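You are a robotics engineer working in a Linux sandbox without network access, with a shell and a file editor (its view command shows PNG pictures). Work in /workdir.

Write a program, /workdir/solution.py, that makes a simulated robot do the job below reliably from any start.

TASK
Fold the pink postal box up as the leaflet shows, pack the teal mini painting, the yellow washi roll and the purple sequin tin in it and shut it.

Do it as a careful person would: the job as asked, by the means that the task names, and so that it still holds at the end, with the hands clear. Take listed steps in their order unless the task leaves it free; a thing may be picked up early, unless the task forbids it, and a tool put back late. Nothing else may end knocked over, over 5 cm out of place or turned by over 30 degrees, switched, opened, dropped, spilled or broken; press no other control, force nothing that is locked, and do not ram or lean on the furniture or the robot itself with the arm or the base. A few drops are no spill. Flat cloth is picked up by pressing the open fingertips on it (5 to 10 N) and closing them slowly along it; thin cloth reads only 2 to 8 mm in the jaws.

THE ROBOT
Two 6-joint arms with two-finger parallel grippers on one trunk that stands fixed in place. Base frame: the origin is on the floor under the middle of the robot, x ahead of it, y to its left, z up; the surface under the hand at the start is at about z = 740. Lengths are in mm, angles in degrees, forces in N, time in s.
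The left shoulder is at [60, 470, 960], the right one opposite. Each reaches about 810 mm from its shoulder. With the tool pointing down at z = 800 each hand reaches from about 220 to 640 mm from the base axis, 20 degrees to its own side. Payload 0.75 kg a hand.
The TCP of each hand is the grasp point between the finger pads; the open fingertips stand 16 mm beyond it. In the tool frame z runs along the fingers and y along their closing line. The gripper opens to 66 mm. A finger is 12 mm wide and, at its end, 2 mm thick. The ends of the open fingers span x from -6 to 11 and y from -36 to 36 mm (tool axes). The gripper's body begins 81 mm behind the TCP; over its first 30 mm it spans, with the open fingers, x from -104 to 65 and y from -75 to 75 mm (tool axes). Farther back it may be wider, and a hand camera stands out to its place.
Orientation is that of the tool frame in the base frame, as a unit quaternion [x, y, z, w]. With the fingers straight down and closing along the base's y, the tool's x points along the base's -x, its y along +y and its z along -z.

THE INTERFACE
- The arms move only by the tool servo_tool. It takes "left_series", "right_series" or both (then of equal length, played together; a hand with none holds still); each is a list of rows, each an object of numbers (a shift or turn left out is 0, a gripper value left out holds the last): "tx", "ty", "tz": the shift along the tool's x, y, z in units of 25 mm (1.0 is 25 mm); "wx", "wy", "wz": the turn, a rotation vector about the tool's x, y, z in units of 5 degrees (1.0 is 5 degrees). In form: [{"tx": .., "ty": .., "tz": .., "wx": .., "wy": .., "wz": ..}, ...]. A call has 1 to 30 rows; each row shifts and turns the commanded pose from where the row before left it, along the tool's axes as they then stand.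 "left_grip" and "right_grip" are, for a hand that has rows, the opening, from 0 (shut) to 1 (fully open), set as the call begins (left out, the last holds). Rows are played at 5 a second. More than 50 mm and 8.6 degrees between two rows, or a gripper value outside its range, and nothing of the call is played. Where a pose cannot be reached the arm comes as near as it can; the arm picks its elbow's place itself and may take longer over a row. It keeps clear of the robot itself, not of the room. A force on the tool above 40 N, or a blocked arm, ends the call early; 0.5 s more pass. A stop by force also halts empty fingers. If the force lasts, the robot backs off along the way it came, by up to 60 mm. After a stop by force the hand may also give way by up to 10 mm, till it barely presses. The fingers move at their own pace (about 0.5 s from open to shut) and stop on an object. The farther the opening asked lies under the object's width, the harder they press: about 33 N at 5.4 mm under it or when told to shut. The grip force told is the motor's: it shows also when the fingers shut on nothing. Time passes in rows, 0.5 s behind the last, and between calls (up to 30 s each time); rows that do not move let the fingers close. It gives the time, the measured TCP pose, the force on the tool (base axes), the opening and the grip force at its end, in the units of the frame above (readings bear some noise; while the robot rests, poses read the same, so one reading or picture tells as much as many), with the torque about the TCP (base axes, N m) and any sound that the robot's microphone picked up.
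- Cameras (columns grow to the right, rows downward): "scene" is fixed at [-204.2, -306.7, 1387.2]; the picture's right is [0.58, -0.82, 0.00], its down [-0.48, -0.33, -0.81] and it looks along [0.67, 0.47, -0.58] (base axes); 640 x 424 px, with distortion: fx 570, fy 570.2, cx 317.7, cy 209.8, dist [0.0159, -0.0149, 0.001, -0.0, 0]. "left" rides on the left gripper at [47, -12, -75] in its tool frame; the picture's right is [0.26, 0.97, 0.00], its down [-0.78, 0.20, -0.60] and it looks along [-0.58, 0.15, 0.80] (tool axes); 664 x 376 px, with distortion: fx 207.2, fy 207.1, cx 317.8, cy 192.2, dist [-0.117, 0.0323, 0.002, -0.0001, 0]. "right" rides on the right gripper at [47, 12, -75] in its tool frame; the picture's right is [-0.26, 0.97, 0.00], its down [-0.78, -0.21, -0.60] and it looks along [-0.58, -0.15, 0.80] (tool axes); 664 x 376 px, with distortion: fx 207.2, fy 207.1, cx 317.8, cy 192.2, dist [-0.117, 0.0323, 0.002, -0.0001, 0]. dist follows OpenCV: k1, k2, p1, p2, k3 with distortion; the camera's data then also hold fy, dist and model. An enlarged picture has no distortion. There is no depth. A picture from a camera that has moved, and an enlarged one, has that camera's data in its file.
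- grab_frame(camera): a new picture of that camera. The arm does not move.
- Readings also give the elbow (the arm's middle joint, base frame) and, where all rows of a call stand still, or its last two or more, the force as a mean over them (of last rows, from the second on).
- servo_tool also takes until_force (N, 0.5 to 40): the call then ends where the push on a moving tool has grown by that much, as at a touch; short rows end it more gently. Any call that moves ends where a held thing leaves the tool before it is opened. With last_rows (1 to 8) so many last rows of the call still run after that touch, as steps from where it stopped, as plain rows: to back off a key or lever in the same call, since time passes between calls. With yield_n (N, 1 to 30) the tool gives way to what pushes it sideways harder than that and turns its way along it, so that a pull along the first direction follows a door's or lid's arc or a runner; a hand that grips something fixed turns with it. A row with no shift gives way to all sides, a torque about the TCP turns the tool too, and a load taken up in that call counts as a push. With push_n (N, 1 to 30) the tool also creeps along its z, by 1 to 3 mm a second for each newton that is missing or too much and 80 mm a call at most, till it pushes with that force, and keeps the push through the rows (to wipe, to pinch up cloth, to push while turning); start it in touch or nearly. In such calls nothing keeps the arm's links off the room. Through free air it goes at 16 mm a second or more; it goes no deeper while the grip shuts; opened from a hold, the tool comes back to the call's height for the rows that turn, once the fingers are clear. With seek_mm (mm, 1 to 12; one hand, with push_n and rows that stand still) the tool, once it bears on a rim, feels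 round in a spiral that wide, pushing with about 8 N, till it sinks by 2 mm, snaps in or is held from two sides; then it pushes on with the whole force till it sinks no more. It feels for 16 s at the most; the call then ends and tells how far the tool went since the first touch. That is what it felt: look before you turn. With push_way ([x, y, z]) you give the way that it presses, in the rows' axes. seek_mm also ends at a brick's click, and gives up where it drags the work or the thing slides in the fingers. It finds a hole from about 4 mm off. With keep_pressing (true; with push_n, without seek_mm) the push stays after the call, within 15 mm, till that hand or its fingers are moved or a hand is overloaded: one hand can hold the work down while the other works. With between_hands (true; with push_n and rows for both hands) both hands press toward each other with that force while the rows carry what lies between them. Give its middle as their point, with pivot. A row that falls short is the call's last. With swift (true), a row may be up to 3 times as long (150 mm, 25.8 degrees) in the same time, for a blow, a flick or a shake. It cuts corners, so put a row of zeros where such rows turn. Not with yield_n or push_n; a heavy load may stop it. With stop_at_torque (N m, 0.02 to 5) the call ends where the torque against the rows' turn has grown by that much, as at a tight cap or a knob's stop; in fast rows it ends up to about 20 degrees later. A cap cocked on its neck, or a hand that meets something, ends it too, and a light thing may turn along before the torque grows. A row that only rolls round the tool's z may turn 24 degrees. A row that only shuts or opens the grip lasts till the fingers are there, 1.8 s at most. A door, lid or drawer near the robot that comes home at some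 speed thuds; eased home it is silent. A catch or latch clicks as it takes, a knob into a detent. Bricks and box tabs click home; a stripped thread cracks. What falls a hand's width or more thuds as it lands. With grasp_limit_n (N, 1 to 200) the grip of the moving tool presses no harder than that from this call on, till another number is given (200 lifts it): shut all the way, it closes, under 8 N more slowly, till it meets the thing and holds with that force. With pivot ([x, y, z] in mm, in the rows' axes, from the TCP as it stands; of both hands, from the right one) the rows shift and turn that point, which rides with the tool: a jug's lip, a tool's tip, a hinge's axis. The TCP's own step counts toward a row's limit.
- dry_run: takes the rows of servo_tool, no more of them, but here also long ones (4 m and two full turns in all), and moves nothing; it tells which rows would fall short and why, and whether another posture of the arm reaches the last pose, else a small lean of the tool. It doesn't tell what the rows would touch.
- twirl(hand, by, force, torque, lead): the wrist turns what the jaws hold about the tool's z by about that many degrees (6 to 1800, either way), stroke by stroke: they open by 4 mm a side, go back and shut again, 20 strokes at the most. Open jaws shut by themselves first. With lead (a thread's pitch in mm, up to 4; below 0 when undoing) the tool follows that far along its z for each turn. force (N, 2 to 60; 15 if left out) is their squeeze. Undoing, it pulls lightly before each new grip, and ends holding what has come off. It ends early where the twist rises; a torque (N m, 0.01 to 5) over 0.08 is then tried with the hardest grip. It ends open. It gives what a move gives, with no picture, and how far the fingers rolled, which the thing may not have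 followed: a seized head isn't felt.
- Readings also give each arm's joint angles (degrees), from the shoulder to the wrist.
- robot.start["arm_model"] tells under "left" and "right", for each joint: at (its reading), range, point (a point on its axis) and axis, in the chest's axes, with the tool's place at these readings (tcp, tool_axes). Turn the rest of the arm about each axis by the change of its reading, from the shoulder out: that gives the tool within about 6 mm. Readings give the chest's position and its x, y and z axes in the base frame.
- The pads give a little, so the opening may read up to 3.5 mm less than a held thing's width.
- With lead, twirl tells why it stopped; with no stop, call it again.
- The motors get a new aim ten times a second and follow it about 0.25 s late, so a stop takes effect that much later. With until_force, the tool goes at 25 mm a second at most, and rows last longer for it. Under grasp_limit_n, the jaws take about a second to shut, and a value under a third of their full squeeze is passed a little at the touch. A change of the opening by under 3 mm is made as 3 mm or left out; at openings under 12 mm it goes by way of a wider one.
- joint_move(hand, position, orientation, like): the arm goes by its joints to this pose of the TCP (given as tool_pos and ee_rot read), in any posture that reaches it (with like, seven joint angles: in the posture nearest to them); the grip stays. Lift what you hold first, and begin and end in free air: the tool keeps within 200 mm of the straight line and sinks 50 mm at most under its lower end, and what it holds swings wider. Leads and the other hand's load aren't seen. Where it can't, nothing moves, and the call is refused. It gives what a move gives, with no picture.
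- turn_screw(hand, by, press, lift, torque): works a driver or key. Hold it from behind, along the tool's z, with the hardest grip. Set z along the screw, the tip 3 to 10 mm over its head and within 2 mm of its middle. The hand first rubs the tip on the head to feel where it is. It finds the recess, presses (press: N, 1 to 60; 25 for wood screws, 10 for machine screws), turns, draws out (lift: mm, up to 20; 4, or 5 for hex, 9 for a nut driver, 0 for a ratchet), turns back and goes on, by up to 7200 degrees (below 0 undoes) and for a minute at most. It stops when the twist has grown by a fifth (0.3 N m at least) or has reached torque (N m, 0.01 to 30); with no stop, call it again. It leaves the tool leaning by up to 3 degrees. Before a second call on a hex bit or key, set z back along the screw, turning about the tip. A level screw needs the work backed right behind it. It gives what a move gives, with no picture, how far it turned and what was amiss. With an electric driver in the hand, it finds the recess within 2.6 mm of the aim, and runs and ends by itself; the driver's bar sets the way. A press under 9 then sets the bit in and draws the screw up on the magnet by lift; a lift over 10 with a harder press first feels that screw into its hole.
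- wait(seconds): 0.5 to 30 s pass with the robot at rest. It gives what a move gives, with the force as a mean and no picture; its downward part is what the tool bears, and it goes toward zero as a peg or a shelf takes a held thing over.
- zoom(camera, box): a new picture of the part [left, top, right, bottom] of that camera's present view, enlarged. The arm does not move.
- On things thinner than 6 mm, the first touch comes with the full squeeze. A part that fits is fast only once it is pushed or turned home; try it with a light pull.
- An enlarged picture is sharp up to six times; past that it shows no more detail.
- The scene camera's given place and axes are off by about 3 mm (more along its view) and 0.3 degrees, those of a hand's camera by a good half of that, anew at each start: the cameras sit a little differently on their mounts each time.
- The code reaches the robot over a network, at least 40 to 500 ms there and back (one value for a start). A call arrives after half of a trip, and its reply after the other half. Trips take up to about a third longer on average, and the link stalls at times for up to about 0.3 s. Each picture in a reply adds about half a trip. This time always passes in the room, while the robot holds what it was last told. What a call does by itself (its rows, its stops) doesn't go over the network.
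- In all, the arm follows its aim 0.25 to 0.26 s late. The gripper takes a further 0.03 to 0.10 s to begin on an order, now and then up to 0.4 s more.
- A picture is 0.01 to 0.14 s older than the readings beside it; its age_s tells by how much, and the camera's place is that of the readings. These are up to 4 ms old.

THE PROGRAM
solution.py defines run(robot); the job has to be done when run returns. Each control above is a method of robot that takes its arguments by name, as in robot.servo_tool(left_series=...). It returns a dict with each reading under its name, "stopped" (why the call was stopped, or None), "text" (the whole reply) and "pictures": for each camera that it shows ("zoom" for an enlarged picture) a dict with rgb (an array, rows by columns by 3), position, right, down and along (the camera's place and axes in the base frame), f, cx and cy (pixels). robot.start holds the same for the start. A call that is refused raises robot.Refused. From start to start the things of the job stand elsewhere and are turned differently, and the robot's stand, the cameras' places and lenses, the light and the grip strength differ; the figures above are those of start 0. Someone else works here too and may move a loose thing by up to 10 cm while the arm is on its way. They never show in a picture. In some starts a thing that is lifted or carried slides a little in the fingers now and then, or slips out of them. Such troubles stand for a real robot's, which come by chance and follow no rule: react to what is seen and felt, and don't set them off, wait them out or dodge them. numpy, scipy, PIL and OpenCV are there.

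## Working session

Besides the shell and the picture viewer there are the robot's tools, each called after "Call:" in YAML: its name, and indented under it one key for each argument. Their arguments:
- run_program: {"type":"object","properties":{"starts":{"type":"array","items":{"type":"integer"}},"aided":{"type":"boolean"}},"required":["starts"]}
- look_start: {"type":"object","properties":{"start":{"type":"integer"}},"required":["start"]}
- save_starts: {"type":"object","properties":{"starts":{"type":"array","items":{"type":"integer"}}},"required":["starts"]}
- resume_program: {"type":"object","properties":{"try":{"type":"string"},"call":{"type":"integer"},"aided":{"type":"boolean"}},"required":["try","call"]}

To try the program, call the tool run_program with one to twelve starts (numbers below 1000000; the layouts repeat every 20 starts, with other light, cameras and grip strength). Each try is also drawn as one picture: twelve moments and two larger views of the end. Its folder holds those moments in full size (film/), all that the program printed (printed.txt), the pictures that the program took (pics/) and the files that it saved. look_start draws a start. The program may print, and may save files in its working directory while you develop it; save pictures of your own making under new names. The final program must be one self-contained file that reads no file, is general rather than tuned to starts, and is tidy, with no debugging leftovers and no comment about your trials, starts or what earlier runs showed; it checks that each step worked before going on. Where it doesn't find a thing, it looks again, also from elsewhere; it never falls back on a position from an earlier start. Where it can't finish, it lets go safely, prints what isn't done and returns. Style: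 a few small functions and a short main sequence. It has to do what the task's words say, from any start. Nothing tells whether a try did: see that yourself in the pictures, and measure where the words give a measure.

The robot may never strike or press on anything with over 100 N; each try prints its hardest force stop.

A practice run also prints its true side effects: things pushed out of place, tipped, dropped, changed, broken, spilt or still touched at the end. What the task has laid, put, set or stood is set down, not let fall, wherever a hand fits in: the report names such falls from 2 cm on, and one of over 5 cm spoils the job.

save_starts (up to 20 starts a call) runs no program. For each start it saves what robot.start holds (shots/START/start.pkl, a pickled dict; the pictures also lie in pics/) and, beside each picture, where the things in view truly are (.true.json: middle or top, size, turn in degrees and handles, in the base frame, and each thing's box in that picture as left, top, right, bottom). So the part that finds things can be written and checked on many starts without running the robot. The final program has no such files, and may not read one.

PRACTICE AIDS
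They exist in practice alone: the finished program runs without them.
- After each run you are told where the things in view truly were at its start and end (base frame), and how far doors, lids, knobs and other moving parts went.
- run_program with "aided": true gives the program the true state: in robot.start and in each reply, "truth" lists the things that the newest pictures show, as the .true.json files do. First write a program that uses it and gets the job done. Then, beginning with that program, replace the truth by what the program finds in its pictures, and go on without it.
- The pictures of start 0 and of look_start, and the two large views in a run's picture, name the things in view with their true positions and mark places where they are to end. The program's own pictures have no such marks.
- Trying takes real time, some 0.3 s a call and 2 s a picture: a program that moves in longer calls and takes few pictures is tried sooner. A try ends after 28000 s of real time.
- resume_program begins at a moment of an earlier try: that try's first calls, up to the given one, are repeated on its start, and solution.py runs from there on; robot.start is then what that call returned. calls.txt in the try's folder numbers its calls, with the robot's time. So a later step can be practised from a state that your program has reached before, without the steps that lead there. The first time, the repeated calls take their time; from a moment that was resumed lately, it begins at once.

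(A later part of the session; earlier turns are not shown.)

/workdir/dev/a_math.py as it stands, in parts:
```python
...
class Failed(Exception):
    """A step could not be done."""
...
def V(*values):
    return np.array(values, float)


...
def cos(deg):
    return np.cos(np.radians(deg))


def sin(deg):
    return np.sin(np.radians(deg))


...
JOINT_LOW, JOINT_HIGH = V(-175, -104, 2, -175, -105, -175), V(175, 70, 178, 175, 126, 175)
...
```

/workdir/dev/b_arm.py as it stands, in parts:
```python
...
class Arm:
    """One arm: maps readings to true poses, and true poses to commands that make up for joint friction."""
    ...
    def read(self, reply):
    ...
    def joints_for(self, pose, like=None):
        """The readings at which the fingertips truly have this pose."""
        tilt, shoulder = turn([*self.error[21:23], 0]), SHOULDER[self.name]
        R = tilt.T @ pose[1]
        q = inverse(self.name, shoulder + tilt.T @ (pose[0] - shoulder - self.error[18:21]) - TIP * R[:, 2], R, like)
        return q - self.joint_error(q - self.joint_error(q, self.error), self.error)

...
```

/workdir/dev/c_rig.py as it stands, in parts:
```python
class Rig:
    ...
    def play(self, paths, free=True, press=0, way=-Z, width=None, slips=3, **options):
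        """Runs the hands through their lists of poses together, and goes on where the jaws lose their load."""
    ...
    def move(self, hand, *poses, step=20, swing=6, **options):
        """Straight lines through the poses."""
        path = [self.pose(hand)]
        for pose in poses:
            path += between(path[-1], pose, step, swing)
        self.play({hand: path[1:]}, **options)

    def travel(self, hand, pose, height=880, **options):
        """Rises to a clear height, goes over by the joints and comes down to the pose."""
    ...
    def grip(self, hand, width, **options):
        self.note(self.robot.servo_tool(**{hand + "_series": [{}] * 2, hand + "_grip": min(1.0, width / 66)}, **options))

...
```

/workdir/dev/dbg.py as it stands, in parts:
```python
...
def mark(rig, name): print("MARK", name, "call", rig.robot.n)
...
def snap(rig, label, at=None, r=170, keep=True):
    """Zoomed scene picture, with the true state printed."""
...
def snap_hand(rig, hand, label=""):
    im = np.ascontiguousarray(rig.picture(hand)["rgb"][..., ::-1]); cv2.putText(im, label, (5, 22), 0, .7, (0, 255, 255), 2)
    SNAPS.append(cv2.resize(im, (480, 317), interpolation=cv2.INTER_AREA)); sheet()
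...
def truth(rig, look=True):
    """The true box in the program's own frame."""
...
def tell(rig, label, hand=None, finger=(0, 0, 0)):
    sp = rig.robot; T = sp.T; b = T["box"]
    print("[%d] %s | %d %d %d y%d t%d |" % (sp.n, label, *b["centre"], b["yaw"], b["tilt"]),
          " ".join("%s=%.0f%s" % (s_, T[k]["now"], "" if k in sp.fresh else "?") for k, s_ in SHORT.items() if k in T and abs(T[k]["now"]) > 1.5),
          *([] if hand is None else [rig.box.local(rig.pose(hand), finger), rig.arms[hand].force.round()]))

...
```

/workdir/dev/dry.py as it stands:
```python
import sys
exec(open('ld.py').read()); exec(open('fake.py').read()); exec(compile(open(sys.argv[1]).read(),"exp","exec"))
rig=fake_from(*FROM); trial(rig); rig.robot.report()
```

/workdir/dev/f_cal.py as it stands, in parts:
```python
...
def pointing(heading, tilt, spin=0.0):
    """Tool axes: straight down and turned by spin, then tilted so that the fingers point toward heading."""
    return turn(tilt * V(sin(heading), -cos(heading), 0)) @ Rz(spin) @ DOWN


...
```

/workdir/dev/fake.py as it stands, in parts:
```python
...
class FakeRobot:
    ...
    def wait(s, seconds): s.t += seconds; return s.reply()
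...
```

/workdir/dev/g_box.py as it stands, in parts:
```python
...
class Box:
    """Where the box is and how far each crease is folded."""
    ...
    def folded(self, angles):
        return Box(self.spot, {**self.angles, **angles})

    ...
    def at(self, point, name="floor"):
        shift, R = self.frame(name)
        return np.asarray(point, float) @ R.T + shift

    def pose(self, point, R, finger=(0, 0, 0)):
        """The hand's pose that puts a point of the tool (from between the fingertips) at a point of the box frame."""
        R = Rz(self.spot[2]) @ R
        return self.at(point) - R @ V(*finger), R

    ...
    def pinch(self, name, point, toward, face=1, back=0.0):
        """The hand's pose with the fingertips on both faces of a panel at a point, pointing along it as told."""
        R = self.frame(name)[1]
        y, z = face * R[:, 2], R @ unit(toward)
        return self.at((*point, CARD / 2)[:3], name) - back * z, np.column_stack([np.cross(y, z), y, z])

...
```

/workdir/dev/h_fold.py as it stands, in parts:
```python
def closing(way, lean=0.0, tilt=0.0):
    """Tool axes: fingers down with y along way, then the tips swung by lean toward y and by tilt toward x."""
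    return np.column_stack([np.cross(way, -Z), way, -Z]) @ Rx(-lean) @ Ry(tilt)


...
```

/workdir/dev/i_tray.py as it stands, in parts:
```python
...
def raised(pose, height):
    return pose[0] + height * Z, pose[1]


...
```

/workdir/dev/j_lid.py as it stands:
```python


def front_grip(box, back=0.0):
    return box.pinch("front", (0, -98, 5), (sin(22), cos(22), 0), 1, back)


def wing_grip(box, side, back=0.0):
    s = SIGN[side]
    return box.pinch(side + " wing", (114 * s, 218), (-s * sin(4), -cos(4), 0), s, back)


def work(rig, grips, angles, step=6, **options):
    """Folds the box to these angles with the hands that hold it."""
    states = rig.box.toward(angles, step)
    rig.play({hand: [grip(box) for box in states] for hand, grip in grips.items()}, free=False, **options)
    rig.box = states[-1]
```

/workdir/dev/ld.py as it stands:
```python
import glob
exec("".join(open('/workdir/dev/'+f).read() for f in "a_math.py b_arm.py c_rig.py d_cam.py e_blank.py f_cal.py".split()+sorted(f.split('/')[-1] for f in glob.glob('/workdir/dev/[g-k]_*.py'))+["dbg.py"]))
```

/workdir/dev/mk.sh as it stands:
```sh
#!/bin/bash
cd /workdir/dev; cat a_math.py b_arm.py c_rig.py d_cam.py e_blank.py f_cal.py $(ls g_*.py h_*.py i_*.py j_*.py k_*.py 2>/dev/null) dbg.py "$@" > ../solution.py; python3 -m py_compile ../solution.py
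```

Call:
resume_program:
  try: "059_start8"
  call: 176
  aided: true

```text
start 8: the program ran to its end; ended at 535 s after 43 calls; force stops 0; side effects: order box front is still touched; order box inner is still touched; picture: runs/061_start8/film.png
truly, at the start (base frame, mm): pink postal box middle [405.0, 254.0, 749.0], turned 0.0 degrees; teal mini painting middle [356.0, -155.0, 756.0], turned -39.0 degrees; pink postal box inside top [405.0, 256.0, 751.0], turned 0.0 degrees; yellow washi roll middle [383.0, -64.0, 756.0], turned -38.0 degrees; purple sequin tin middle [522.0, -116.0, 756.0], turned -164.0 degrees; pink postal box left side middle [299.0, 254.0, 749.0], turned to -0.0 degrees (shut 90.0, open 0.0); parcel project board middle [390.0, 261.0, 744.0], turned -90.0 degrees; pink postal box left front ear middle [300.0, 161.0, 749.0], turned to -0.0 degrees (shut 90.0, open 0.0); pink postal box front wall middle [406.0, 153.0, 749.0], turned to -0.0 degrees (shut 90.0, open 0.0); pink postal box wall top middle [406.0, 114.0, 749.0], turned to 0.0 degrees (shut 90.0, open 0.0); pink postal box inner wall middle [407.0, 76.0, 749.0], turned to 0.0 degrees (shut 90.0, open 0.0); pink postal box left back ear middle [298.0, 346.0, 749.0], turned to 0.0 degrees (shut 90.0, open 0.0); pink postal box back wall middle [405.0, 356.0, 749.0], turned to -0.0 degrees (shut 90.0, open 0.0); pink postal box right side middle [512.0, 255.0, 749.0], turned to -0.0 degrees (shut 90.0, open 0.0); pink postal box right front ear middle [513.0, 163.0, 749.0], turned to -0.0 degrees (shut 90.0, open 0.0); pink postal box right back ear middle [511.0, 348.0, 749.0], turned to 0.0 degrees (shut 90.0, open 0.0)
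truly, at the end (base frame, mm): pink postal box middle [398.0, 64.0, 751.0], turned -1.0 degrees; teal mini painting middle [356.0, -156.0, 756.0], turned -39.0 degrees; pink postal box inside top [398.0, 66.0, 752.0], turned -1.0 degrees; yellow washi roll middle [383.0, -64.0, 756.0], turned -38.0 degrees; purple sequin tin middle [522.0, -116.0, 756.0], turned -164.0 degrees; pink postal box inner wall middle [398.0, 4.0, 787.0], turned to 94.6 degrees (shut 90.0, open 0.0); pink postal box front wall middle [398.0, -2.0, 787.0], turned to 90.1 degrees (shut 90.0, open 0.0); pink postal box wall top middle [398.0, 2.0, 822.0], turned to 85.8 degrees (shut 90.0, open 0.0); pink postal box left front ear middle [355.0, 2.0, 787.0], turned to 89.7 degrees (shut 90.0, open 0.0); pink postal box left side middle [327.0, 66.0, 787.0], turned to 89.4 degrees (shut 90.0, open 0.0); pink postal box right side middle [471.0, 63.0, 785.0], turned to 89.1 degrees (shut 90.0, open 0.0); pink postal box left back ear middle [358.0, 128.0, 787.0], turned to 89.9 degrees (shut 90.0, open 0.0); pink postal box right back ear middle [442.0, 127.0, 785.0], turned to 90.1 degrees (shut 90.0, open 0.0); pink postal box back wall middle [400.0, 163.0, 765.0], turned to 24.1 degrees (shut 90.0, open 0.0); pink postal box lid flap middle [404.0, 341.0, 822.0], turned to -14.2 degrees (shut 90.0, open 0.0); pink postal box right lid wing middle [494.0, 254.0, 799.0], turned to 1.4 degrees (shut 90.0, open 0.0)
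truly, parts that move: pink postal box left side turns from 90 (shut) to 0 (open) degrees: -0 at the start, -0 to 89.4 on the way, 89.4 at the end; pink postal box left front ear turns from 90 (shut) to 0 (open) degrees: -0 at the start, -0 to 89.7 on the way, 89.7 at the end; pink postal box front wall turns from 90 (shut) to 0 (open) degrees: -0 at the start, -0 to 90.3 on the way, 90.1 at the end; pink postal box wall top turns from 90 (shut) to 0 (open) degrees: 0 at the start, 0 to 88 on the way, 85.8 at the end; pink postal box inner wall turns from 90 (shut) to 0 (open) degrees: 0 at the start, 0 to 94.6 on the way, 94.6 at the end; pink postal box left back ear turns from 90 (shut) to 0 (open) degrees: 0 at the start, 0 to 89.9 on the way, 89.9 at the end; pink postal box back wall turns from 90 (shut) to 0 (open) degrees: -0 at the start, -1.9 to 80.3 on the way, 24.1 at the end; pink postal box right side turns from 90 (shut) to 0 (open) degrees: -0 at the start, -0 to 89.1 on the way, 89.1 at the end
[183] grip 8.4 | 399 65 750 y-1 t0 | Ln=89 Rf=89 efn=90? eff=90? ebn=90 ebf=90 F=90 T=88 I=93
[185] tilt | 394 55 789 y0 t32 | Ln=89 Rf=89 efn=90? eff=90? ebn=90 ebf=90 F=90 T=88 I=93 B=-2
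[190] pinch 1.9 | 395 55 791 y0 t33 | Ln=89 Rf=89 efn=90? eff=90? ebn=90 ebf=90 F=90 T=88 I=93 Lid=-4
[191] back | 392 67 756 y3 t4 | Ln=89 Rf=89 efn=90? eff=90? ebn=90 ebf=90 F=90 T=88 I=92 B=80 Lid=2 wn=-4
[193] 90 [-13.7   1.5   0.8] | 397 66 753 y-1 t2 | Ln=89 Rf=89 efn=90? eff=90? ebn=90 ebf=90 F=90 T=87 I=94 B=46 Lid=-10 wn=86
[194] 140 [-17.1   4.3   3.1] | 400 64 753 y-2 t3 | Ln=89 Rf=89 efn=90? eff=90? ebn=90 ebf=90 F=90 T=86 I=94 B=46? Lid=-12 wn=133 flap=-34
[195] 155 [-17.8   6.    3.3] | 403 62 753 y-2 t3 | Ln=89 Rf=89 efn=90? eff=90? ebn=90 ebf=90 F=90 T=86 I=94 B=46? Lid=-18 wn=141 flap=-30
[196] 165 [-18.9   5.4   5.6] | 404 60 753 y-1 t3 | Ln=89 Rf=89 efn=90? eff=90? ebn=90 ebf=90 F=90 T=86 I=94 B=46? Lid=-16 wn=144 flap=-27
[197] 172 [-22.8   9.6   7.6] | 405 60 753 y-1 t3 | Ln=89 Rf=89 efn=90? eff=90? ebn=90 ebf=90? F=90 T=86 I=94 B=46? Lid=-15 wn=146 flap=-26
[198] over | 405 60 753 y-1 t3 | Ln=89 Rf=89 efn=90? eff=90? ebn=90 ebf=90? F=90 T=86 I=94 B=46? Lid=-15 wn=146 flap=-26
[203] rest | 398 65 751 y-1 t1 | Ln=89 Rf=89 efn=90? eff=90? ebn=90 ebf=90 F=90 T=86 I=94 B=24 Lid=-5 wn=88 flap=-14
[208] pinch 0.0 | 398 64 751 y-1 t1 | Ln=89 Rf=89 efn=90? eff=90? ebn=90 ebf=90 F=90 T=86 I=95 B=24 Lid=-5 wn=88? flap=-14
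[209] 90 [15.2 -1.8 -3.6] | 398 64 751 y-1 t1 | Ln=89 Rf=89 efn=90? eff=90? ebn=90 ebf=90 F=90 T=86 I=95 B=24? Lid=-5 wn=88 flap=-14
[210] 140 [13.9 -1.9 -4.7] | 398 64 751 y-1 t1 | Ln=89 Rf=89 efn=90? eff=90? ebn=90 ebf=90 F=90 T=86 I=95 B=24? Lid=-5 wn=88 flap=-14
[211] 155 [ 3.1 -0.5  4. ] | 398 64 751 y-1 t1 | Ln=89 Rf=89 efn=90? eff=90? ebn=90 ebf=90? F=90 T=86 I=95 B=24? Lid=-5 wn=88 flap=-14
[212] 165 [ 3.  -1.5  4.2] | 398 64 751 y-1 t1 | Ln=89 Rf=89 efn=90? eff=90? ebn=90 ebf=90? F=90 T=86 I=95 B=24? Lid=-5 wn=88 flap=-14
[213] 172 [4.4 0.  3.5] | 398 64 751 y-1 t1 | Ln=89 Rf=89 efn=90? eff=90? ebn=90 ebf=90? F=90 T=86 I=95 B=24? Lid=-5 wn=88 flap=-14
[214] over | 398 64 751 y-1 t1 | Ln=89 Rf=89 efn=90? eff=90? ebn=90 ebf=90? F=90 T=86 I=95 B=24? Lid=-5 wn=88 flap=-14
[219] rest | 398 64 751 y-1 t1 | Ln=89 Rf=89 efn=90? eff=90? ebn=90 ebf=90 F=90 T=86 I=95 B=24 Lid=-5 wn=88? flap=-14
END call 219 real 129 s
```

View /workdir/runs/061_start8/sheet.png

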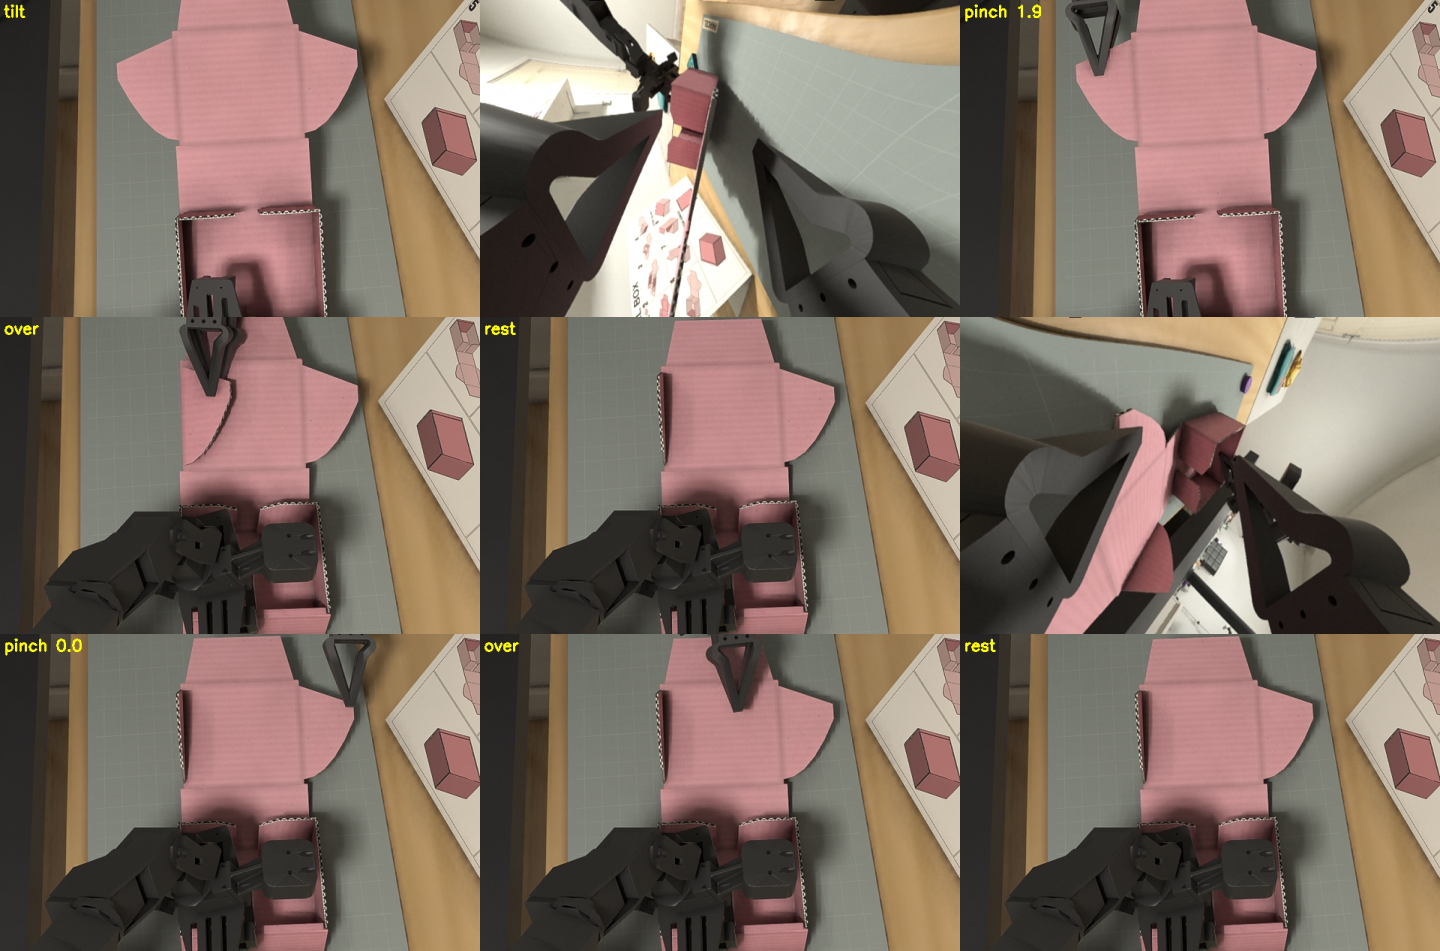

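```bash
cd /workdir/dev; cat > t14.py <<'E'
exec(open('ld.py').read())
L,R=Arm("left"),Arm("right")
def mg(arm,poses):
    q=None;best=(999,0)
    for p in poses:
        q=arm.joints_for(p,q); m=np.r_[q-JOINT_LOW,JOINT_HIGH-q,q[2]-14]; best=min(best,(round(m.min()),[1,2,3,4,5,6,1,2,3,4,5,6,3][m.argmin()]))
    return "%3d(%d)"%best
for spot in ((398,60,0),(398,115,0),(345,100,0)):
  box=Box(spot,{"front":90,"top":90,"inner":90})
  for side,s in (("near",-1),("far",1)):
    n=side+" wing"
    for k in (10,20,30):
      print(spot,side,k,*[mg(L,[box.folded({"back":back,n:a}).pinch(n,(112*s,218),(-s*sin(k),-cos(k),0),s) for a in np.linspace(0,160,20)]) for back in (20,28,35,42,50)],
       "raise",mg(L,[box.folded({"back":a}).pinch(n,(112*s,218),(-s*sin(k),-cos(k),0),s) for a in np.linspace(20,86,20)]))
E
python3 t14.py
```

```text
(398, 60, 0) near 10  26(3)  24(3)  24(3)  26(3)  26(6) raise  24(3)
(398, 60, 0) near 20  19(3)  18(3)  18(3)  20(3)  20(6) raise  17(3)
(398, 60, 0) near 30  14(3)  13(3)  13(3)   7(4)  -4(4) raise  -3(4)
(398, 60, 0) far 10  16(2)  22(2)  23(6)  14(6)   3(6) raise  -3(6)
(398, 60, 0) far 20  10(2)  16(2)  17(6)   9(6)  -1(6) raise  -3(6)
(398, 60, 0) far 30   2(2)   8(2)  11(6)   4(6)  -5(6) raise  -3(6)
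(398, 115, 0) near 10  27(3)  24(3)  23(3)  24(3)  27(3) raise  23(3)
(398, 115, 0) near 20  20(3)  17(3)  16(3)  17(3)  20(3) raise  16(3)
(398, 115, 0) near 30  13(3)  11(3)  10(3)  10(3)  -5(4) raise  10(3)
(398, 115, 0) far 10  16(2)  22(2)  26(6)  18(6)   8(6) raise  -3(6)
(398, 115, 0) far 20  10(2)  16(2)  20(2)  13(6)   5(6) raise  -5(6)
(398, 115, 0) far 30   2(2)   8(2)  12(2)   8(6)   0(6) raise  -5(6)
(345, 100, 0) near 10  17(3)  14(3)  13(3)  14(3)  18(3) raise  13(3)
(345, 100, 0) near 20  10(3)   7(3)   6(3)   8(3)  13(3) raise   6(3)
(345, 100, 0) near 30   4(3)   1(3)   1(3)  -5(4)   8(4) raise  -5(4)
(345, 100, 0) far 10  22(2)  29(2)  32(6)  23(6)  11(6) raise  -4(6)
(345, 100, 0) far 20  18(2)  24(2)  26(6)  18(6)   8(6) raise  -3(6)
(345, 100, 0) far 30  12(2)  18(2)  22(6)  14(6)   5(6) raise  -5(6)
```

```bash
cd /workdir/dev; python3 - <<'E'
s=open('j_lid.py').read()
s=s.replace("(114 * s, 218), (-s * sin(4), -cos(4), 0)","(113 * s, 218), (-s * sin(20), -cos(20), 0)")
s=s.replace('''def work(''','''def flap_grip(box, back=0.0):
    return box.pinch("flap", (0, 302), (sin(10), -cos(10), 0), -1, back)


def work(''')
open('j_lid.py','w').write(s)
E
cat > e30.py <<'E'
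FROM=("059_start8",176)
def lid_truth(rig):
    t=truth(rig).angles; rig.box=rig.box.folded({k:t[k] for k in ("back","lid","flap")})
def trial(rig):
    L,R=rig.arms["left"],rig.arms["right"]
    rig.grip("left",30); rig.travel("left",(V(420,500,1020),pointing(-90,20,0)))
    box=rig.box=truth(rig).folded({"front":90,"top":90,"inner":90})
    rig.travel("right",front_grip(box,50),840,width=36); rig.move("right",front_grip(box)); rig.grip("right",0); tell(rig,"grip %.1f"%R.width)
    work(rig,{"right":front_grip},{"floor":30},4)
    rig.box=rig.box.folded({"back":-4,"lid":-2})
    for side in ("near","far"):
        n=side+" wing"; b=rig.box
        g=lambda b,back=0: wing_grip(b,side,back)
        rig.travel("left",g(b,50),980,width=66); rig.move("left",g(b)); rig.grip("left",0); tell(rig,"pinch %.1f"%L.width)
        if side=="near":
            work(rig,{"right":front_grip,"left":g},{"floor":0,"back":88,"lid":4},4); tell(rig,"back")
        work(rig,{"left":g},{"back":32,"lid":0},4)
        for a in (140,150,160):
            work(rig,{"left":g},{n:a},8); tell(rig,"%d %s"%(a,L.force))
        snap(rig,"over",r=260,at=(0,100,60))
        rig.robot.wait(seconds=10)
        work(rig,{"left":g},{n:92},8)
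        rig.grip("left",16); rig.move("left",g(rig.box,40)); snap(rig,"rest",r=260,at=(0,100,60)); lid_truth(rig)
    mark(rig,"wings")
    b=rig.box; g=flap_grip
    rig.travel("left",g(b,40),960,width=66); rig.move("left",g(b)); rig.grip("left",0); tell(rig,"pinch %.1f"%L.width)
    work(rig,{"left":g},{"back":15,"lid":10,"flap":60},4); tell(rig,"60")
    work(rig,{"left":g},{"back":3,"lid":6,"flap":137},4); snap(rig,"137",r=260,at=(0,100,60))
    work(rig,{"left":g},{"back":15,"lid":10,"flap":70},4)
    rig.grip("left",16); rig.move("left",g(rig.box,50)); snap(rig,"rest",r=260,at=(0,100,60)); lid_truth(rig)
E
python3 - <<'E'
s=open('/workdir/dev/dbg.py').read()
s=s.replace('if k in T and abs(T[k]["now"]) > 1.5),','if k in T and abs(T[k]["now"]) > 1.5 and not (T.get("inner wall", {"now": 0})["now"] > 85 and s_ in ("Ln", "Rf", "efn", "eff", "ebn", "ebf", "F", "T", "I") and abs(T[k]["now"] - 90) < (6 if s_ in "TI" else 2))),')
open('/workdir/dev/dbg.py','w').write(s)
E
python3 dry.py e30.py; ./mk.sh e30.py
```

```text
   ! trial:6 hands -3
   ! trial:14 left trunk 0
   ! trial:17 left jump -12
   ! trial:14 left j6 -2
   ! trial:28 hands -7
   calls 37 time 122
```

```bash
cd /workdir/dev; sed -i 's/(sin(10), -cos(10), 0), -1, back/(-sin(12), -cos(12), 0), -1, back/' j_lid.py; python3 dry.py e30.py; ./mk.sh e30.py
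```

```text
   ! trial:6 hands -3
   ! trial:14 left trunk 0
   ! trial:17 left jump -12
   ! trial:14 left j6 -2
   calls 37 time 121
```

Call:
resume_program:
  try: "059_start8"
  call: 176
  aided: true

```text
start 8: the program ran to its end; ended at 559 s after 49 calls; force stops 0; side effects: order box front is still touched; order box inner is still touched; picture: runs/062_start8/film.png
truly, at the start (base frame, mm): pink postal box middle [405.0, 254.0, 749.0], turned 0.0 degrees; teal mini painting middle [356.0, -155.0, 756.0], turned -39.0 degrees; pink postal box inside top [405.0, 256.0, 751.0], turned 0.0 degrees; yellow washi roll middle [383.0, -64.0, 756.0], turned -38.0 degrees; purple sequin tin middle [522.0, -116.0, 756.0], turned -164.0 degrees; pink postal box left side middle [299.0, 254.0, 749.0], turned to -0.0 degrees (shut 90.0, open 0.0); parcel project board middle [390.0, 261.0, 744.0], turned -90.0 degrees; pink postal box left front ear middle [300.0, 161.0, 749.0], turned to -0.0 degrees (shut 90.0, open 0.0); pink postal box front wall middle [406.0, 153.0, 749.0], turned to -0.0 degrees (shut 90.0, open 0.0); pink postal box wall top middle [406.0, 114.0, 749.0], turned to 0.0 degrees (shut 90.0, open 0.0); pink postal box inner wall middle [407.0, 76.0, 749.0], turned to 0.0 degrees (shut 90.0, open 0.0); pink postal box left back ear middle [298.0, 346.0, 749.0], turned to 0.0 degrees (shut 90.0, open 0.0); pink postal box back wall middle [405.0, 356.0, 749.0], turned to -0.0 degrees (shut 90.0, open 0.0); pink postal box right side middle [512.0, 255.0, 749.0], turned to -0.0 degrees (shut 90.0, open 0.0); pink postal box right front ear middle [513.0, 163.0, 749.0], turned to -0.0 degrees (shut 90.0, open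 0.0); pink postal box right back ear middle [511.0, 348.0, 749.0], turned to 0.0 degrees (shut 90.0, open 0.0)
truly, at the end (base frame, mm): pink postal box middle [398.0, 63.0, 749.0], turned -1.0 degrees; teal mini painting middle [356.0, -155.0, 756.0], turned -39.0 degrees; pink postal box inside top [398.0, 65.0, 751.0], turned -1.0 degrees; yellow washi roll middle [383.0, -64.0, 756.0], turned -38.0 degrees; purple sequin tin middle [522.0, -116.0, 756.0], turned -164.0 degrees; pink postal box inner wall middle [397.0, 3.0, 785.0], turned to 93.7 degrees (shut 90.0, open 0.0); pink postal box front wall middle [397.0, -3.0, 785.0], turned to 89.7 degrees (shut 90.0, open 0.0); pink postal box wall top middle [397.0, 0.0, 820.0], turned to 86.7 degrees (shut 90.0, open 0.0); pink postal box left front ear middle [355.0, 1.0, 785.0], turned to 89.6 degrees (shut 90.0, open 0.0); pink postal box lid flap middle [402.0, 308.0, 851.0], turned to 70.0 degrees (shut 90.0, open 0.0); pink postal box left side middle [326.0, 64.0, 785.0], turned to 89.4 degrees (shut 90.0, open 0.0); pink postal box right side middle [470.0, 62.0, 785.0], turned to 89.1 degrees (shut 90.0, open 0.0); pink postal box left back ear middle [357.0, 127.0, 785.0], turned to 89.9 degrees (shut 90.0, open 0.0); pink postal box right lid wing middle [467.0, 245.0, 822.0], turned to 93.3 degrees (shut 90.0, open 0.0); pink postal box right back ear middle [442.0, 126.0, 785.0], turned to 90.1 degrees (shut 90.0, open 0.0); pink postal box lid middle [401.0, 252.0, 798.0], turned to 0.1 degrees (shut 90.0, open 0.0)
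truly, parts that move: pink postal box left side turns from 90 (shut) to 0 (open) degrees: -0 at the start, -0 to 89.4 on the way, 89.4 at the end; pink postal box left front ear turns from 90 (shut) to 0 (open) degrees: -0 at the start, -0 to 89.6 on the way, 89.6 at the end; pink postal box front wall turns from 90 (shut) to 0 (open) degrees: -0 at the start, -0 to 90.3 on the way, 89.7 at the end; pink postal box wall top turns from 90 (shut) to 0 (open) degrees: 0 at the start, 0 to 87.9 on the way, 86.7 at the end; pink postal box inner wall turns from 90 (shut) to 0 (open) degrees: 0 at the start, 0 to 93.7 on the way, 93.7 at the end; pink postal box left back ear turns from 90 (shut) to 0 (open) degrees: 0 at the start, 0 to 89.9 on the way, 89.9 at the end; pink postal box back wall turns from 90 (shut) to 0 (open) degrees: -0 at the start, -2.4 to 86.9 on the way, 7.5 at the end; pink postal box right side turns from 90 (shut) to 0 (open) degrees: -0 at the start, -0 to 89.1 on the way, 89.1 at the end
[183] grip 8.4 | 399 65 750 y-1 t0 | 
[187] pinch 1.7 | 396 56 787 y-1 t30 | B=-2 Lid=-3
[188] back | 393 67 755 y2 t5 | B=87 wn=-4
[190] 140 [-17.3   3.7   1. ] | 404 62 751 y-3 t1 | B=87? Lid=-11 wn=137 flap=-24
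[191] 150 [-17.2   3.7   1.3] | 404 62 751 y-3 t1 | B=87? Lid=-11 wn=147 flap=-37
[192] 160 [-18.    5.    4.5] | 404 62 751 y-3 t1 | B=87? Lid=-12 wn=151 flap=-37
[193] over | 404 62 751 y-3 t1 | B=87? Lid=-12 wn=151 flap=-37
[198] rest | 400 62 751 y-1 t1 | B=29 wn=89 flap=-18
[203] pinch 1.9 | 400 62 751 y-1 t1 | B=32 Lid=-4 wn=89? wf=4 flap=-18
[205] 140 [11.6 -3.3 -5.6] | 399 63 749 y-2 t0 | B=34? Lid=5 wn=89 wf=137 flap=-18
[206] 150 [ 4.3 -2.1  4.8] | 400 63 749 y-2 t0 | B=34? wn=89 wf=147 flap=-27
[207] 160 [ 4.  -0.7  5.5] | 400 63 749 y-2 t0 | B=34? wn=89 wf=156 flap=-38
[208] over | 400 63 749 y-2 t0 | B=34? wn=89 wf=156 flap=-38
[213] rest | 398 63 749 y-1 t0 | B=34? wn=89 wf=93 flap=-20
MARK wings call 214
[217] pinch 1.9 | 398 63 750 y-1 t0 | B=30? wn=89 wf=93 flap=-21
[218] 60 | 397 64 750 y0 t0 | B=30? Lid=2 wn=89 wf=93 flap=58
[220] 137 | 398 63 749 y-1 t0 | B=8 Lid=2 wn=89 wf=93 flap=135
[224] rest | 398 63 749 y-1 t0 | B=8? wn=89 wf=93 flap=70
END call 225 real 151 s
```

View /workdir/runs/062_start8/sheet.png

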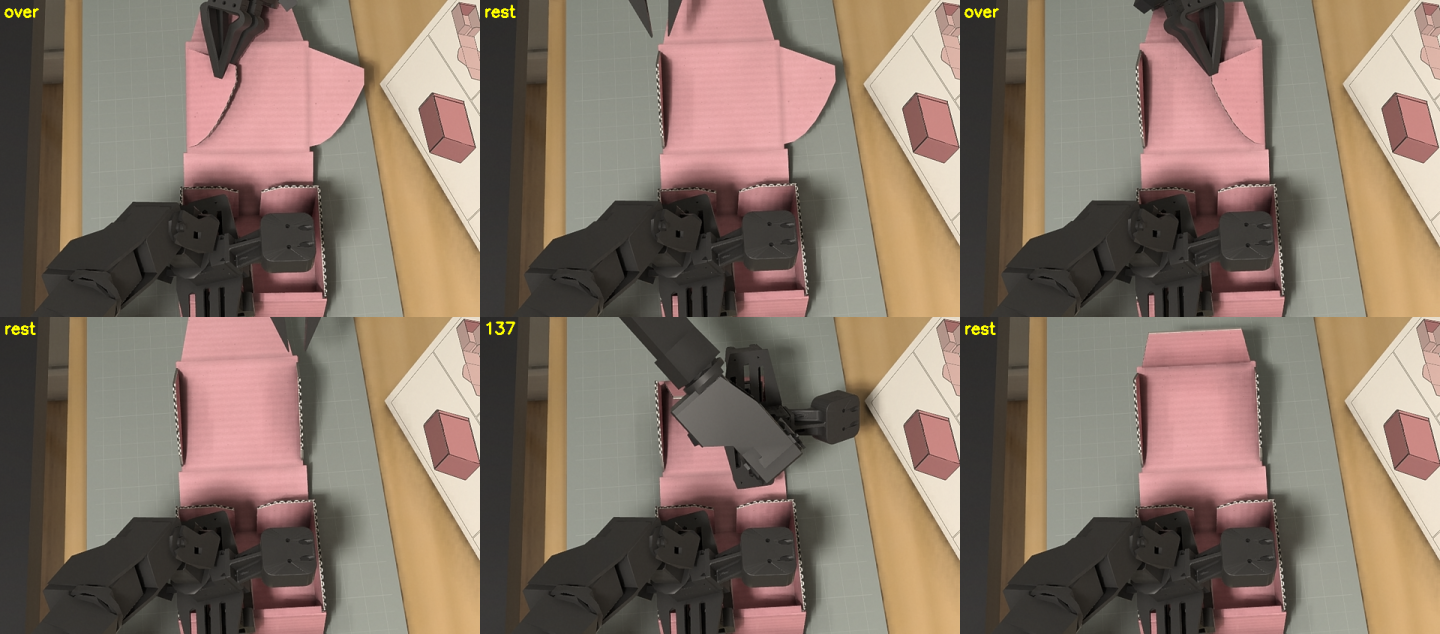

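```bash
cd /workdir/dev; python3 - <<'E'
s=open('g_box.py').read()
s=s.replace("def pose(self, point, R, finger=(0, 0, 0)):","def pose(self, point, R, finger=(0, 0, 0), name=\"floor\"):").replace("return self.at(point) - R @ V(*finger), R","return self.at(point, name) - R @ V(*finger), R")
open('g_box.py','w').write(s)
s=open('j_lid.py').read()
s+='''

def lid_push(box, back, lid, along, gap=0.0):
    """The left fingertips on the outer face of the lid, this far from its crease."""
    tilt = np.interp(back + lid, (90, 180), (-62, -25))
    return box.folded({"back": back, "lid": lid}).pose((0, 137.2 + along, -gap), closing(X, 0, tilt),
                                                       (np.clip(back + lid - tilt - 180, -6, 9), 0, 0), "lid")


def front_push(box, y, z):
    return box.pose((0, y, z), closing(-X, 0, -60), (-6, 0, 0))


def glide(*keys, count=8):
    """Rows of numbers that go from key to key."""
    return [row for a, b in zip(keys, keys[1:]) for row in np.linspace(a, b, count + 1)[1:]]
'''
open('j_lid.py','w').write(s)
E
cat > e31.py <<'E'
FROM=("062_start8",225)
def trial(rig):
    L,R=rig.arms["left"],rig.arms["right"]
    rig.grip("right",30); rig.move("right",front_grip(rig.box,60))
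    box=rig.box=truth(rig)
    rig.travel("right",front_push(box,-80,58),860,width=40); rig.move("right",front_push(box,-68.5,58)); tell(rig,"stop","right",(-6,0,0))
    rig.travel("left",lid_push(box,21,0,150,25),930,width=40)
    def push(*keys,count=8):
        rig.play({"left":[lid_push(box,*k) for k in glide(*keys,count=count)]},free=False); tell(rig,str(keys[-1]))
    push((21,0,150,25),(21,0,100,20),count=4)
    push((21,0,100,20),(50,4,70,0),(90,3,25,0)); snap(rig,"up",r=200,at=(0,0,60))
    push((90,3,25,0),(90,30,42,0))
    push((90,30,42,0),(90,55,58,0)); snap(rig,"55",r=200,at=(0,0,60)); snap_hand(rig,"right")
    rig.move("right",front_push(box,-108,70),front_push(box,-105,121)); tell(rig,"off")
    rig.move("right",front_push(box,-40,112),step=7,free=False); snap(rig,"pushed",r=200,at=(0,0,60)); snap_hand(rig,"right")
    rig.play({"left":[lid_push(box,*k) for k in glide((90,55,58,0),(90,72,68,0))],"right":[front_push(box,*k) for k in glide((-40,112),(-51,90))]},free=False); tell(rig,"in")
    rig.move("right",front_push(box,-130,95)); snap(rig,"72",r=200,at=(0,0,60))
    push((90,72,68,0),(90,92,80,0)); snap(rig,"92",r=200,at=(0,0,60))
    rig.move("left",raised(rig.pose("left"),80)); tell(rig,"off"); rig.robot.wait(seconds=5); snap(rig,"end",r=200,at=(0,0,60)); snap_hand(rig,"right")
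E
python3 dry.py e31.py; ./mk.sh e31.py
```

```text
   calls 17 time 53
```

Call:
resume_program:
  try: "062_start8"
  call: 225
  aided: true

```text
start 8: the program ran to its end; ended at 603 s after 23 calls; force stops 1, the hardest at 40 N; side effects: order box back is still touched; picture: runs/063_start8/film.png
truly, at the start (base frame, mm): pink postal box middle [405.0, 254.0, 749.0], turned 0.0 degrees; teal mini painting middle [356.0, -155.0, 756.0], turned -39.0 degrees; pink postal box inside top [405.0, 256.0, 751.0], turned 0.0 degrees; yellow washi roll middle [383.0, -64.0, 756.0], turned -38.0 degrees; purple sequin tin middle [522.0, -116.0, 756.0], turned -164.0 degrees; pink postal box left side middle [299.0, 254.0, 749.0], turned to -0.0 degrees (shut 90.0, open 0.0); parcel project board middle [390.0, 261.0, 744.0], turned -90.0 degrees; pink postal box left front ear middle [300.0, 161.0, 749.0], turned to -0.0 degrees (shut 90.0, open 0.0); pink postal box front wall middle [406.0, 153.0, 749.0], turned to -0.0 degrees (shut 90.0, open 0.0); pink postal box wall top middle [406.0, 114.0, 749.0], turned to 0.0 degrees (shut 90.0, open 0.0); pink postal box inner wall middle [407.0, 76.0, 749.0], turned to 0.0 degrees (shut 90.0, open 0.0); pink postal box left back ear middle [298.0, 346.0, 749.0], turned to 0.0 degrees (shut 90.0, open 0.0); pink postal box back wall middle [405.0, 356.0, 749.0], turned to -0.0 degrees (shut 90.0, open 0.0); pink postal box right side middle [512.0, 255.0, 749.0], turned to -0.0 degrees (shut 90.0, open 0.0); pink postal box right front ear middle [513.0, 163.0, 749.0], turned to -0.0 degrees (shut 90.0, open 0.0); pink postal box right back ear middle [511.0, 348.0, 749.0], turned to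 0.0 degrees (shut 90.0, open 0.0)
truly, at the end (base frame, mm): pink postal box middle [398.0, 44.0, 805.0], turned 0.0 degrees; teal mini painting middle [356.0, -155.0, 756.0], turned -39.0 degrees; pink postal box inside top [398.0, 44.0, 807.0], turned 0.0 degrees; yellow washi roll middle [383.0, -64.0, 756.0], turned -38.0 degrees; purple sequin tin middle [522.0, -116.0, 756.0], turned -164.0 degrees; pink postal box back wall middle [398.0, 50.0, 880.0], turned to 90.9 degrees (shut 90.0, open 0.0); pink postal box right back ear middle [443.0, 42.0, 868.0], turned to 110.9 degrees (shut 90.0, open 0.0); pink postal box lid middle [398.0, -33.0, 929.0], turned to 0.9 degrees (shut 90.0, open 0.0); pink postal box wall top middle [398.0, -49.0, 789.0], turned to 86.0 degrees (shut 90.0, open 0.0); pink postal box left back ear middle [354.0, 43.0, 868.0], turned to 110.8 degrees (shut 90.0, open 0.0); pink postal box lid flap middle [397.0, -109.0, 941.0], turned to 70.9 degrees (shut 90.0, open 0.0); pink postal box right lid wing middle [463.0, -49.0, 909.0], turned to 93.2 degrees (shut 90.0, open 0.0); pink postal box left lid wing middle [330.0, -48.0, 909.0], turned to 88.8 degrees (shut 90.0, open 0.0); pink postal box inner wall middle [398.0, -18.0, 774.0], turned to 93.4 degrees (shut 90.0, open 0.0); pink postal box front wall middle [398.0, -21.0, 767.0], turned to 89.6 degrees (shut 90.0, open 0.0); pink postal box right side middle [470.0, 14.0, 824.0], turned to 89.0 degrees (shut 90.0, open 0.0)
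truly, parts that move: pink postal box left side turns from 90 (shut) to 0 (open) degrees: -0 at the start, -0 to 89.4 on the way, 89.2 at the end; pink postal box left front ear turns from 90 (shut) to 0 (open) degrees: -0 at the start, -0 to 90 on the way, 89.6 at the end; pink postal box front wall turns from 90 (shut) to 0 (open) degrees: -0 at the start, -0 to 90.4 on the way, 89.6 at the end; pink postal box wall top turns from 90 (shut) to 0 (open) degrees: 0 at the start, 0 to 87.9 on the way, 86 at the end; pink postal box inner wall turns from 90 (shut) to 0 (open) degrees: 0 at the start, 0 to 93.7 on the way, 93.4 at the end; pink postal box left back ear turns from 90 (shut) to 0 (open) degrees: 0 at the start, 0 to 112.5 on the way, 110.8 at the end; pink postal box back wall turns from 90 (shut) to 0 (open) degrees: -0 at the start, -2.4 to 90.9 on the way, 90.9 at the end; pink postal box right side turns from 90 (shut) to 0 (open) degrees: -0 at the start, -0 to 89.1 on the way, 89 at the end
[231] stop | 398 63 749 y-1 t0 | B=8? wn=89 wf=93 flap=70 [ -0.4 -69.   58.2] [-9. -9.  7.]
[234] (21, 0, 100, 20) | 398 63 749 y-1 t0 | B=22 wn=89 wf=93 flap=70
[235] (90, 3, 25, 0) | 398 70 765 y-1 t13 | B=77 wn=89 wf=93 flap=70?
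[236] up | 398 70 764 y-1 t13 | B=77 wn=89 wf=93 flap=70?
[237] (90, 30, 42, 0) | 398 75 773 y-1 t21 | B=88 wn=89 wf=93 flap=70?
[238] (90, 55, 58, 0) | 400 69 786 y-1 t33 | ebn=102 ebf=102 B=91 wn=89? wf=93 flap=70?
[239] 55 | 400 69 786 y-1 t33 | ebn=105 ebf=105 B=91 wn=89? wf=93 flap=70?
[241] off | 400 67 787 y-1 t35 | ebn=110 ebf=110 B=91 wn=89 wf=93 flap=70
[243] pushed | 399 66 787 y-1 t35 | ebn=110 ebf=110 B=91 wn=89 wf=93 flap=70?
[245] in | 398 57 796 y0 t46 | ebn=112 ebf=112 B=91 Lid=-3 wn=89 wf=93 flap=70?
[247] 72 | 398 56 796 y0 t45 | ebn=112 ebf=113 B=91 wn=89? wf=93 flap=71
  File "solution.py", line 953, in push
    rig.play({"left":[lid_push(box,*k) for k in glide(*keys,count=count)]},free=False); tell(rig,str(keys[-1]))
    ~~~~~~~~^^^^^^^^^^^^^^^^^^^^^^^^^^^^^^^^^^^^^^^^^^^^^^^^^^^^^^^^^^^^^^^^^^^^^^^^^^
  File "solution.py", line 909, in play_saved
    STATES[self.robot.n] = state_of(self); return _play(self, *a, **k)
                                                  ~~~~~^^^^^^^^^^^^^^^
  File "solution.py", line 286, in play
    raise Failed(self.reply["stopped"])
<run_path>.Failed: stopped in row 8 (left hand): the force on the tool passed its limit at 40 N (the readings are from after the stop); the commanded pose is now the measured one

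END call 248 real 185 s
```

View /workdir/runs/063_start8/sheet.png

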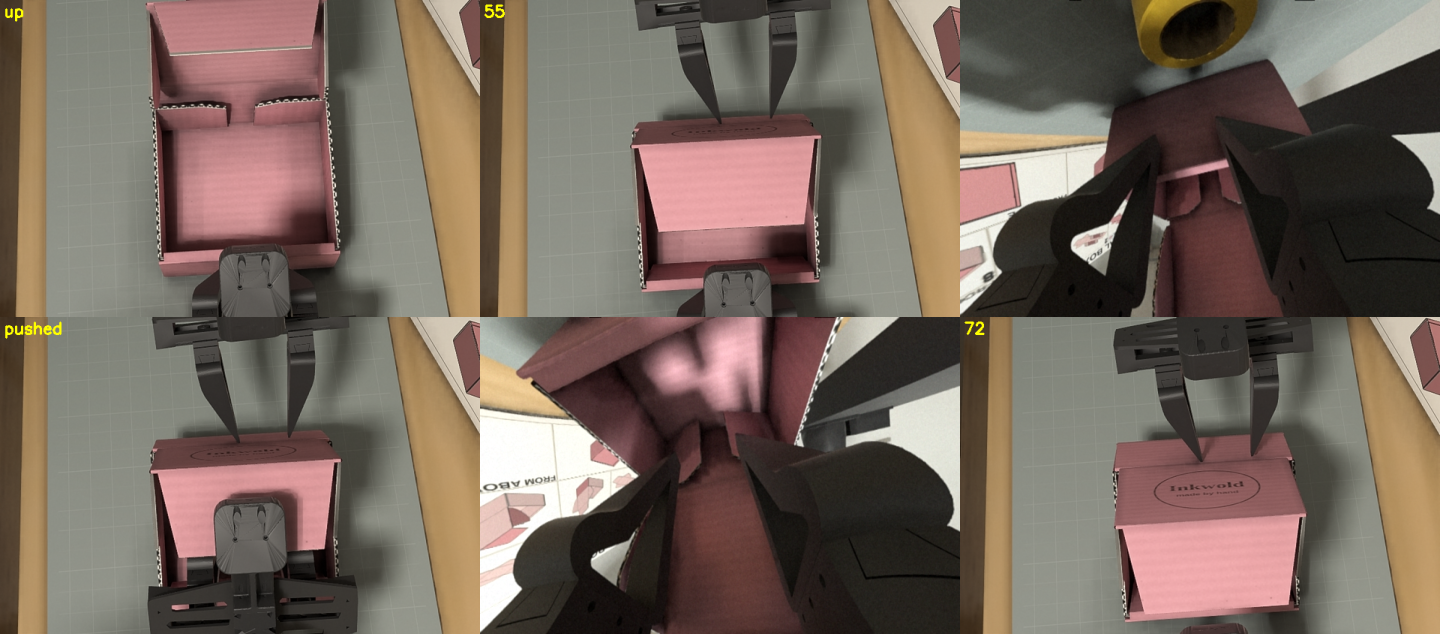

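```bash
cd /workdir/dev; python3 - <<'E'
s=open('j_lid.py').read()
s=s.replace('''def front_push(box, y, z):
    return box.pose((0, y, z), closing(-X, 0, -60), (-6, 0, 0))''','''def front_push(box, y, z, corner=-6):
    return box.pose((0, y, z), closing(-X, 0, -58), (corner, 0, 0))''')
open('j_lid.py','w').write(s)
E
cat > e31.py <<'E'
FROM=("062_start8",225)
def trial(rig):
    L,R=rig.arms["left"],rig.arms["right"]
    rig.grip("right",30); rig.move("right",front_grip(rig.box,60))
    box=rig.box=truth(rig)
    p=front_push(box,-62,73,9)
    rig.travel("right",raised(p,8),860,width=40); rig.play({"right":[raised(p,3),p,p]},free=False,press=[0,4,8]); tell(rig,"stop","right",(9,0,0))
    rig.travel("left",lid_push(box,21,0,150,25),930,width=40)
    def push(*keys,count=8):
        rig.play({"left":[lid_push(box,*k) for k in glide(*keys,count=count)]},free=False); tell(rig,str(keys[-1]))
        if "T" in rig.robot.__dict__ and rig.robot.T["box"]["tilt"]>8: snap(rig,"x"); raise Failed("tilt")
    push((21,0,150,25),(21,0,90,20),count=4)
    push((21,0,90,20),(50,2,85,0),(90,2,85,0)); snap(rig,"up",r=200,at=(0,0,60))
    push((90,2,85,0),(90,30,85,0))
    push((90,30,85,0),(90,50,85,0)); snap(rig,"50",r=200,at=(0,0,60)); snap_hand(rig,"right")
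    rig.move("right",front_push(box,-65,88),front_push(box,-110,90),front_push(box,-100,135)); tell(rig,"off")
    rig.move("right",front_push(box,-38,120),step=7,free=False); snap(rig,"pushed",r=200,at=(0,0,60)); snap_hand(rig,"right")
    rig.play({"left":[lid_push(box,*k) for k in glide((90,50,85,0),(90,72,85,0))],"right":[front_push(box,*k) for k in glide((-38,120),(-51,90))]},free=False); tell(rig,"in")
    rig.move("right",front_push(box,-130,95)); snap(rig,"72",r=200,at=(0,0,60))
    push((90,72,85,0),(90,92,85,0)); snap(rig,"92",r=200,at=(0,0,60))
    rig.move("left",raised(rig.pose("left"),80)); tell(rig,"off"); rig.robot.wait(seconds=5); snap(rig,"end",r=200,at=(0,0,60)); snap_hand(rig,"right")
E
python3 dry.py e31.py; ./mk.sh e31.py
```

```text
   calls 17 time 53
```

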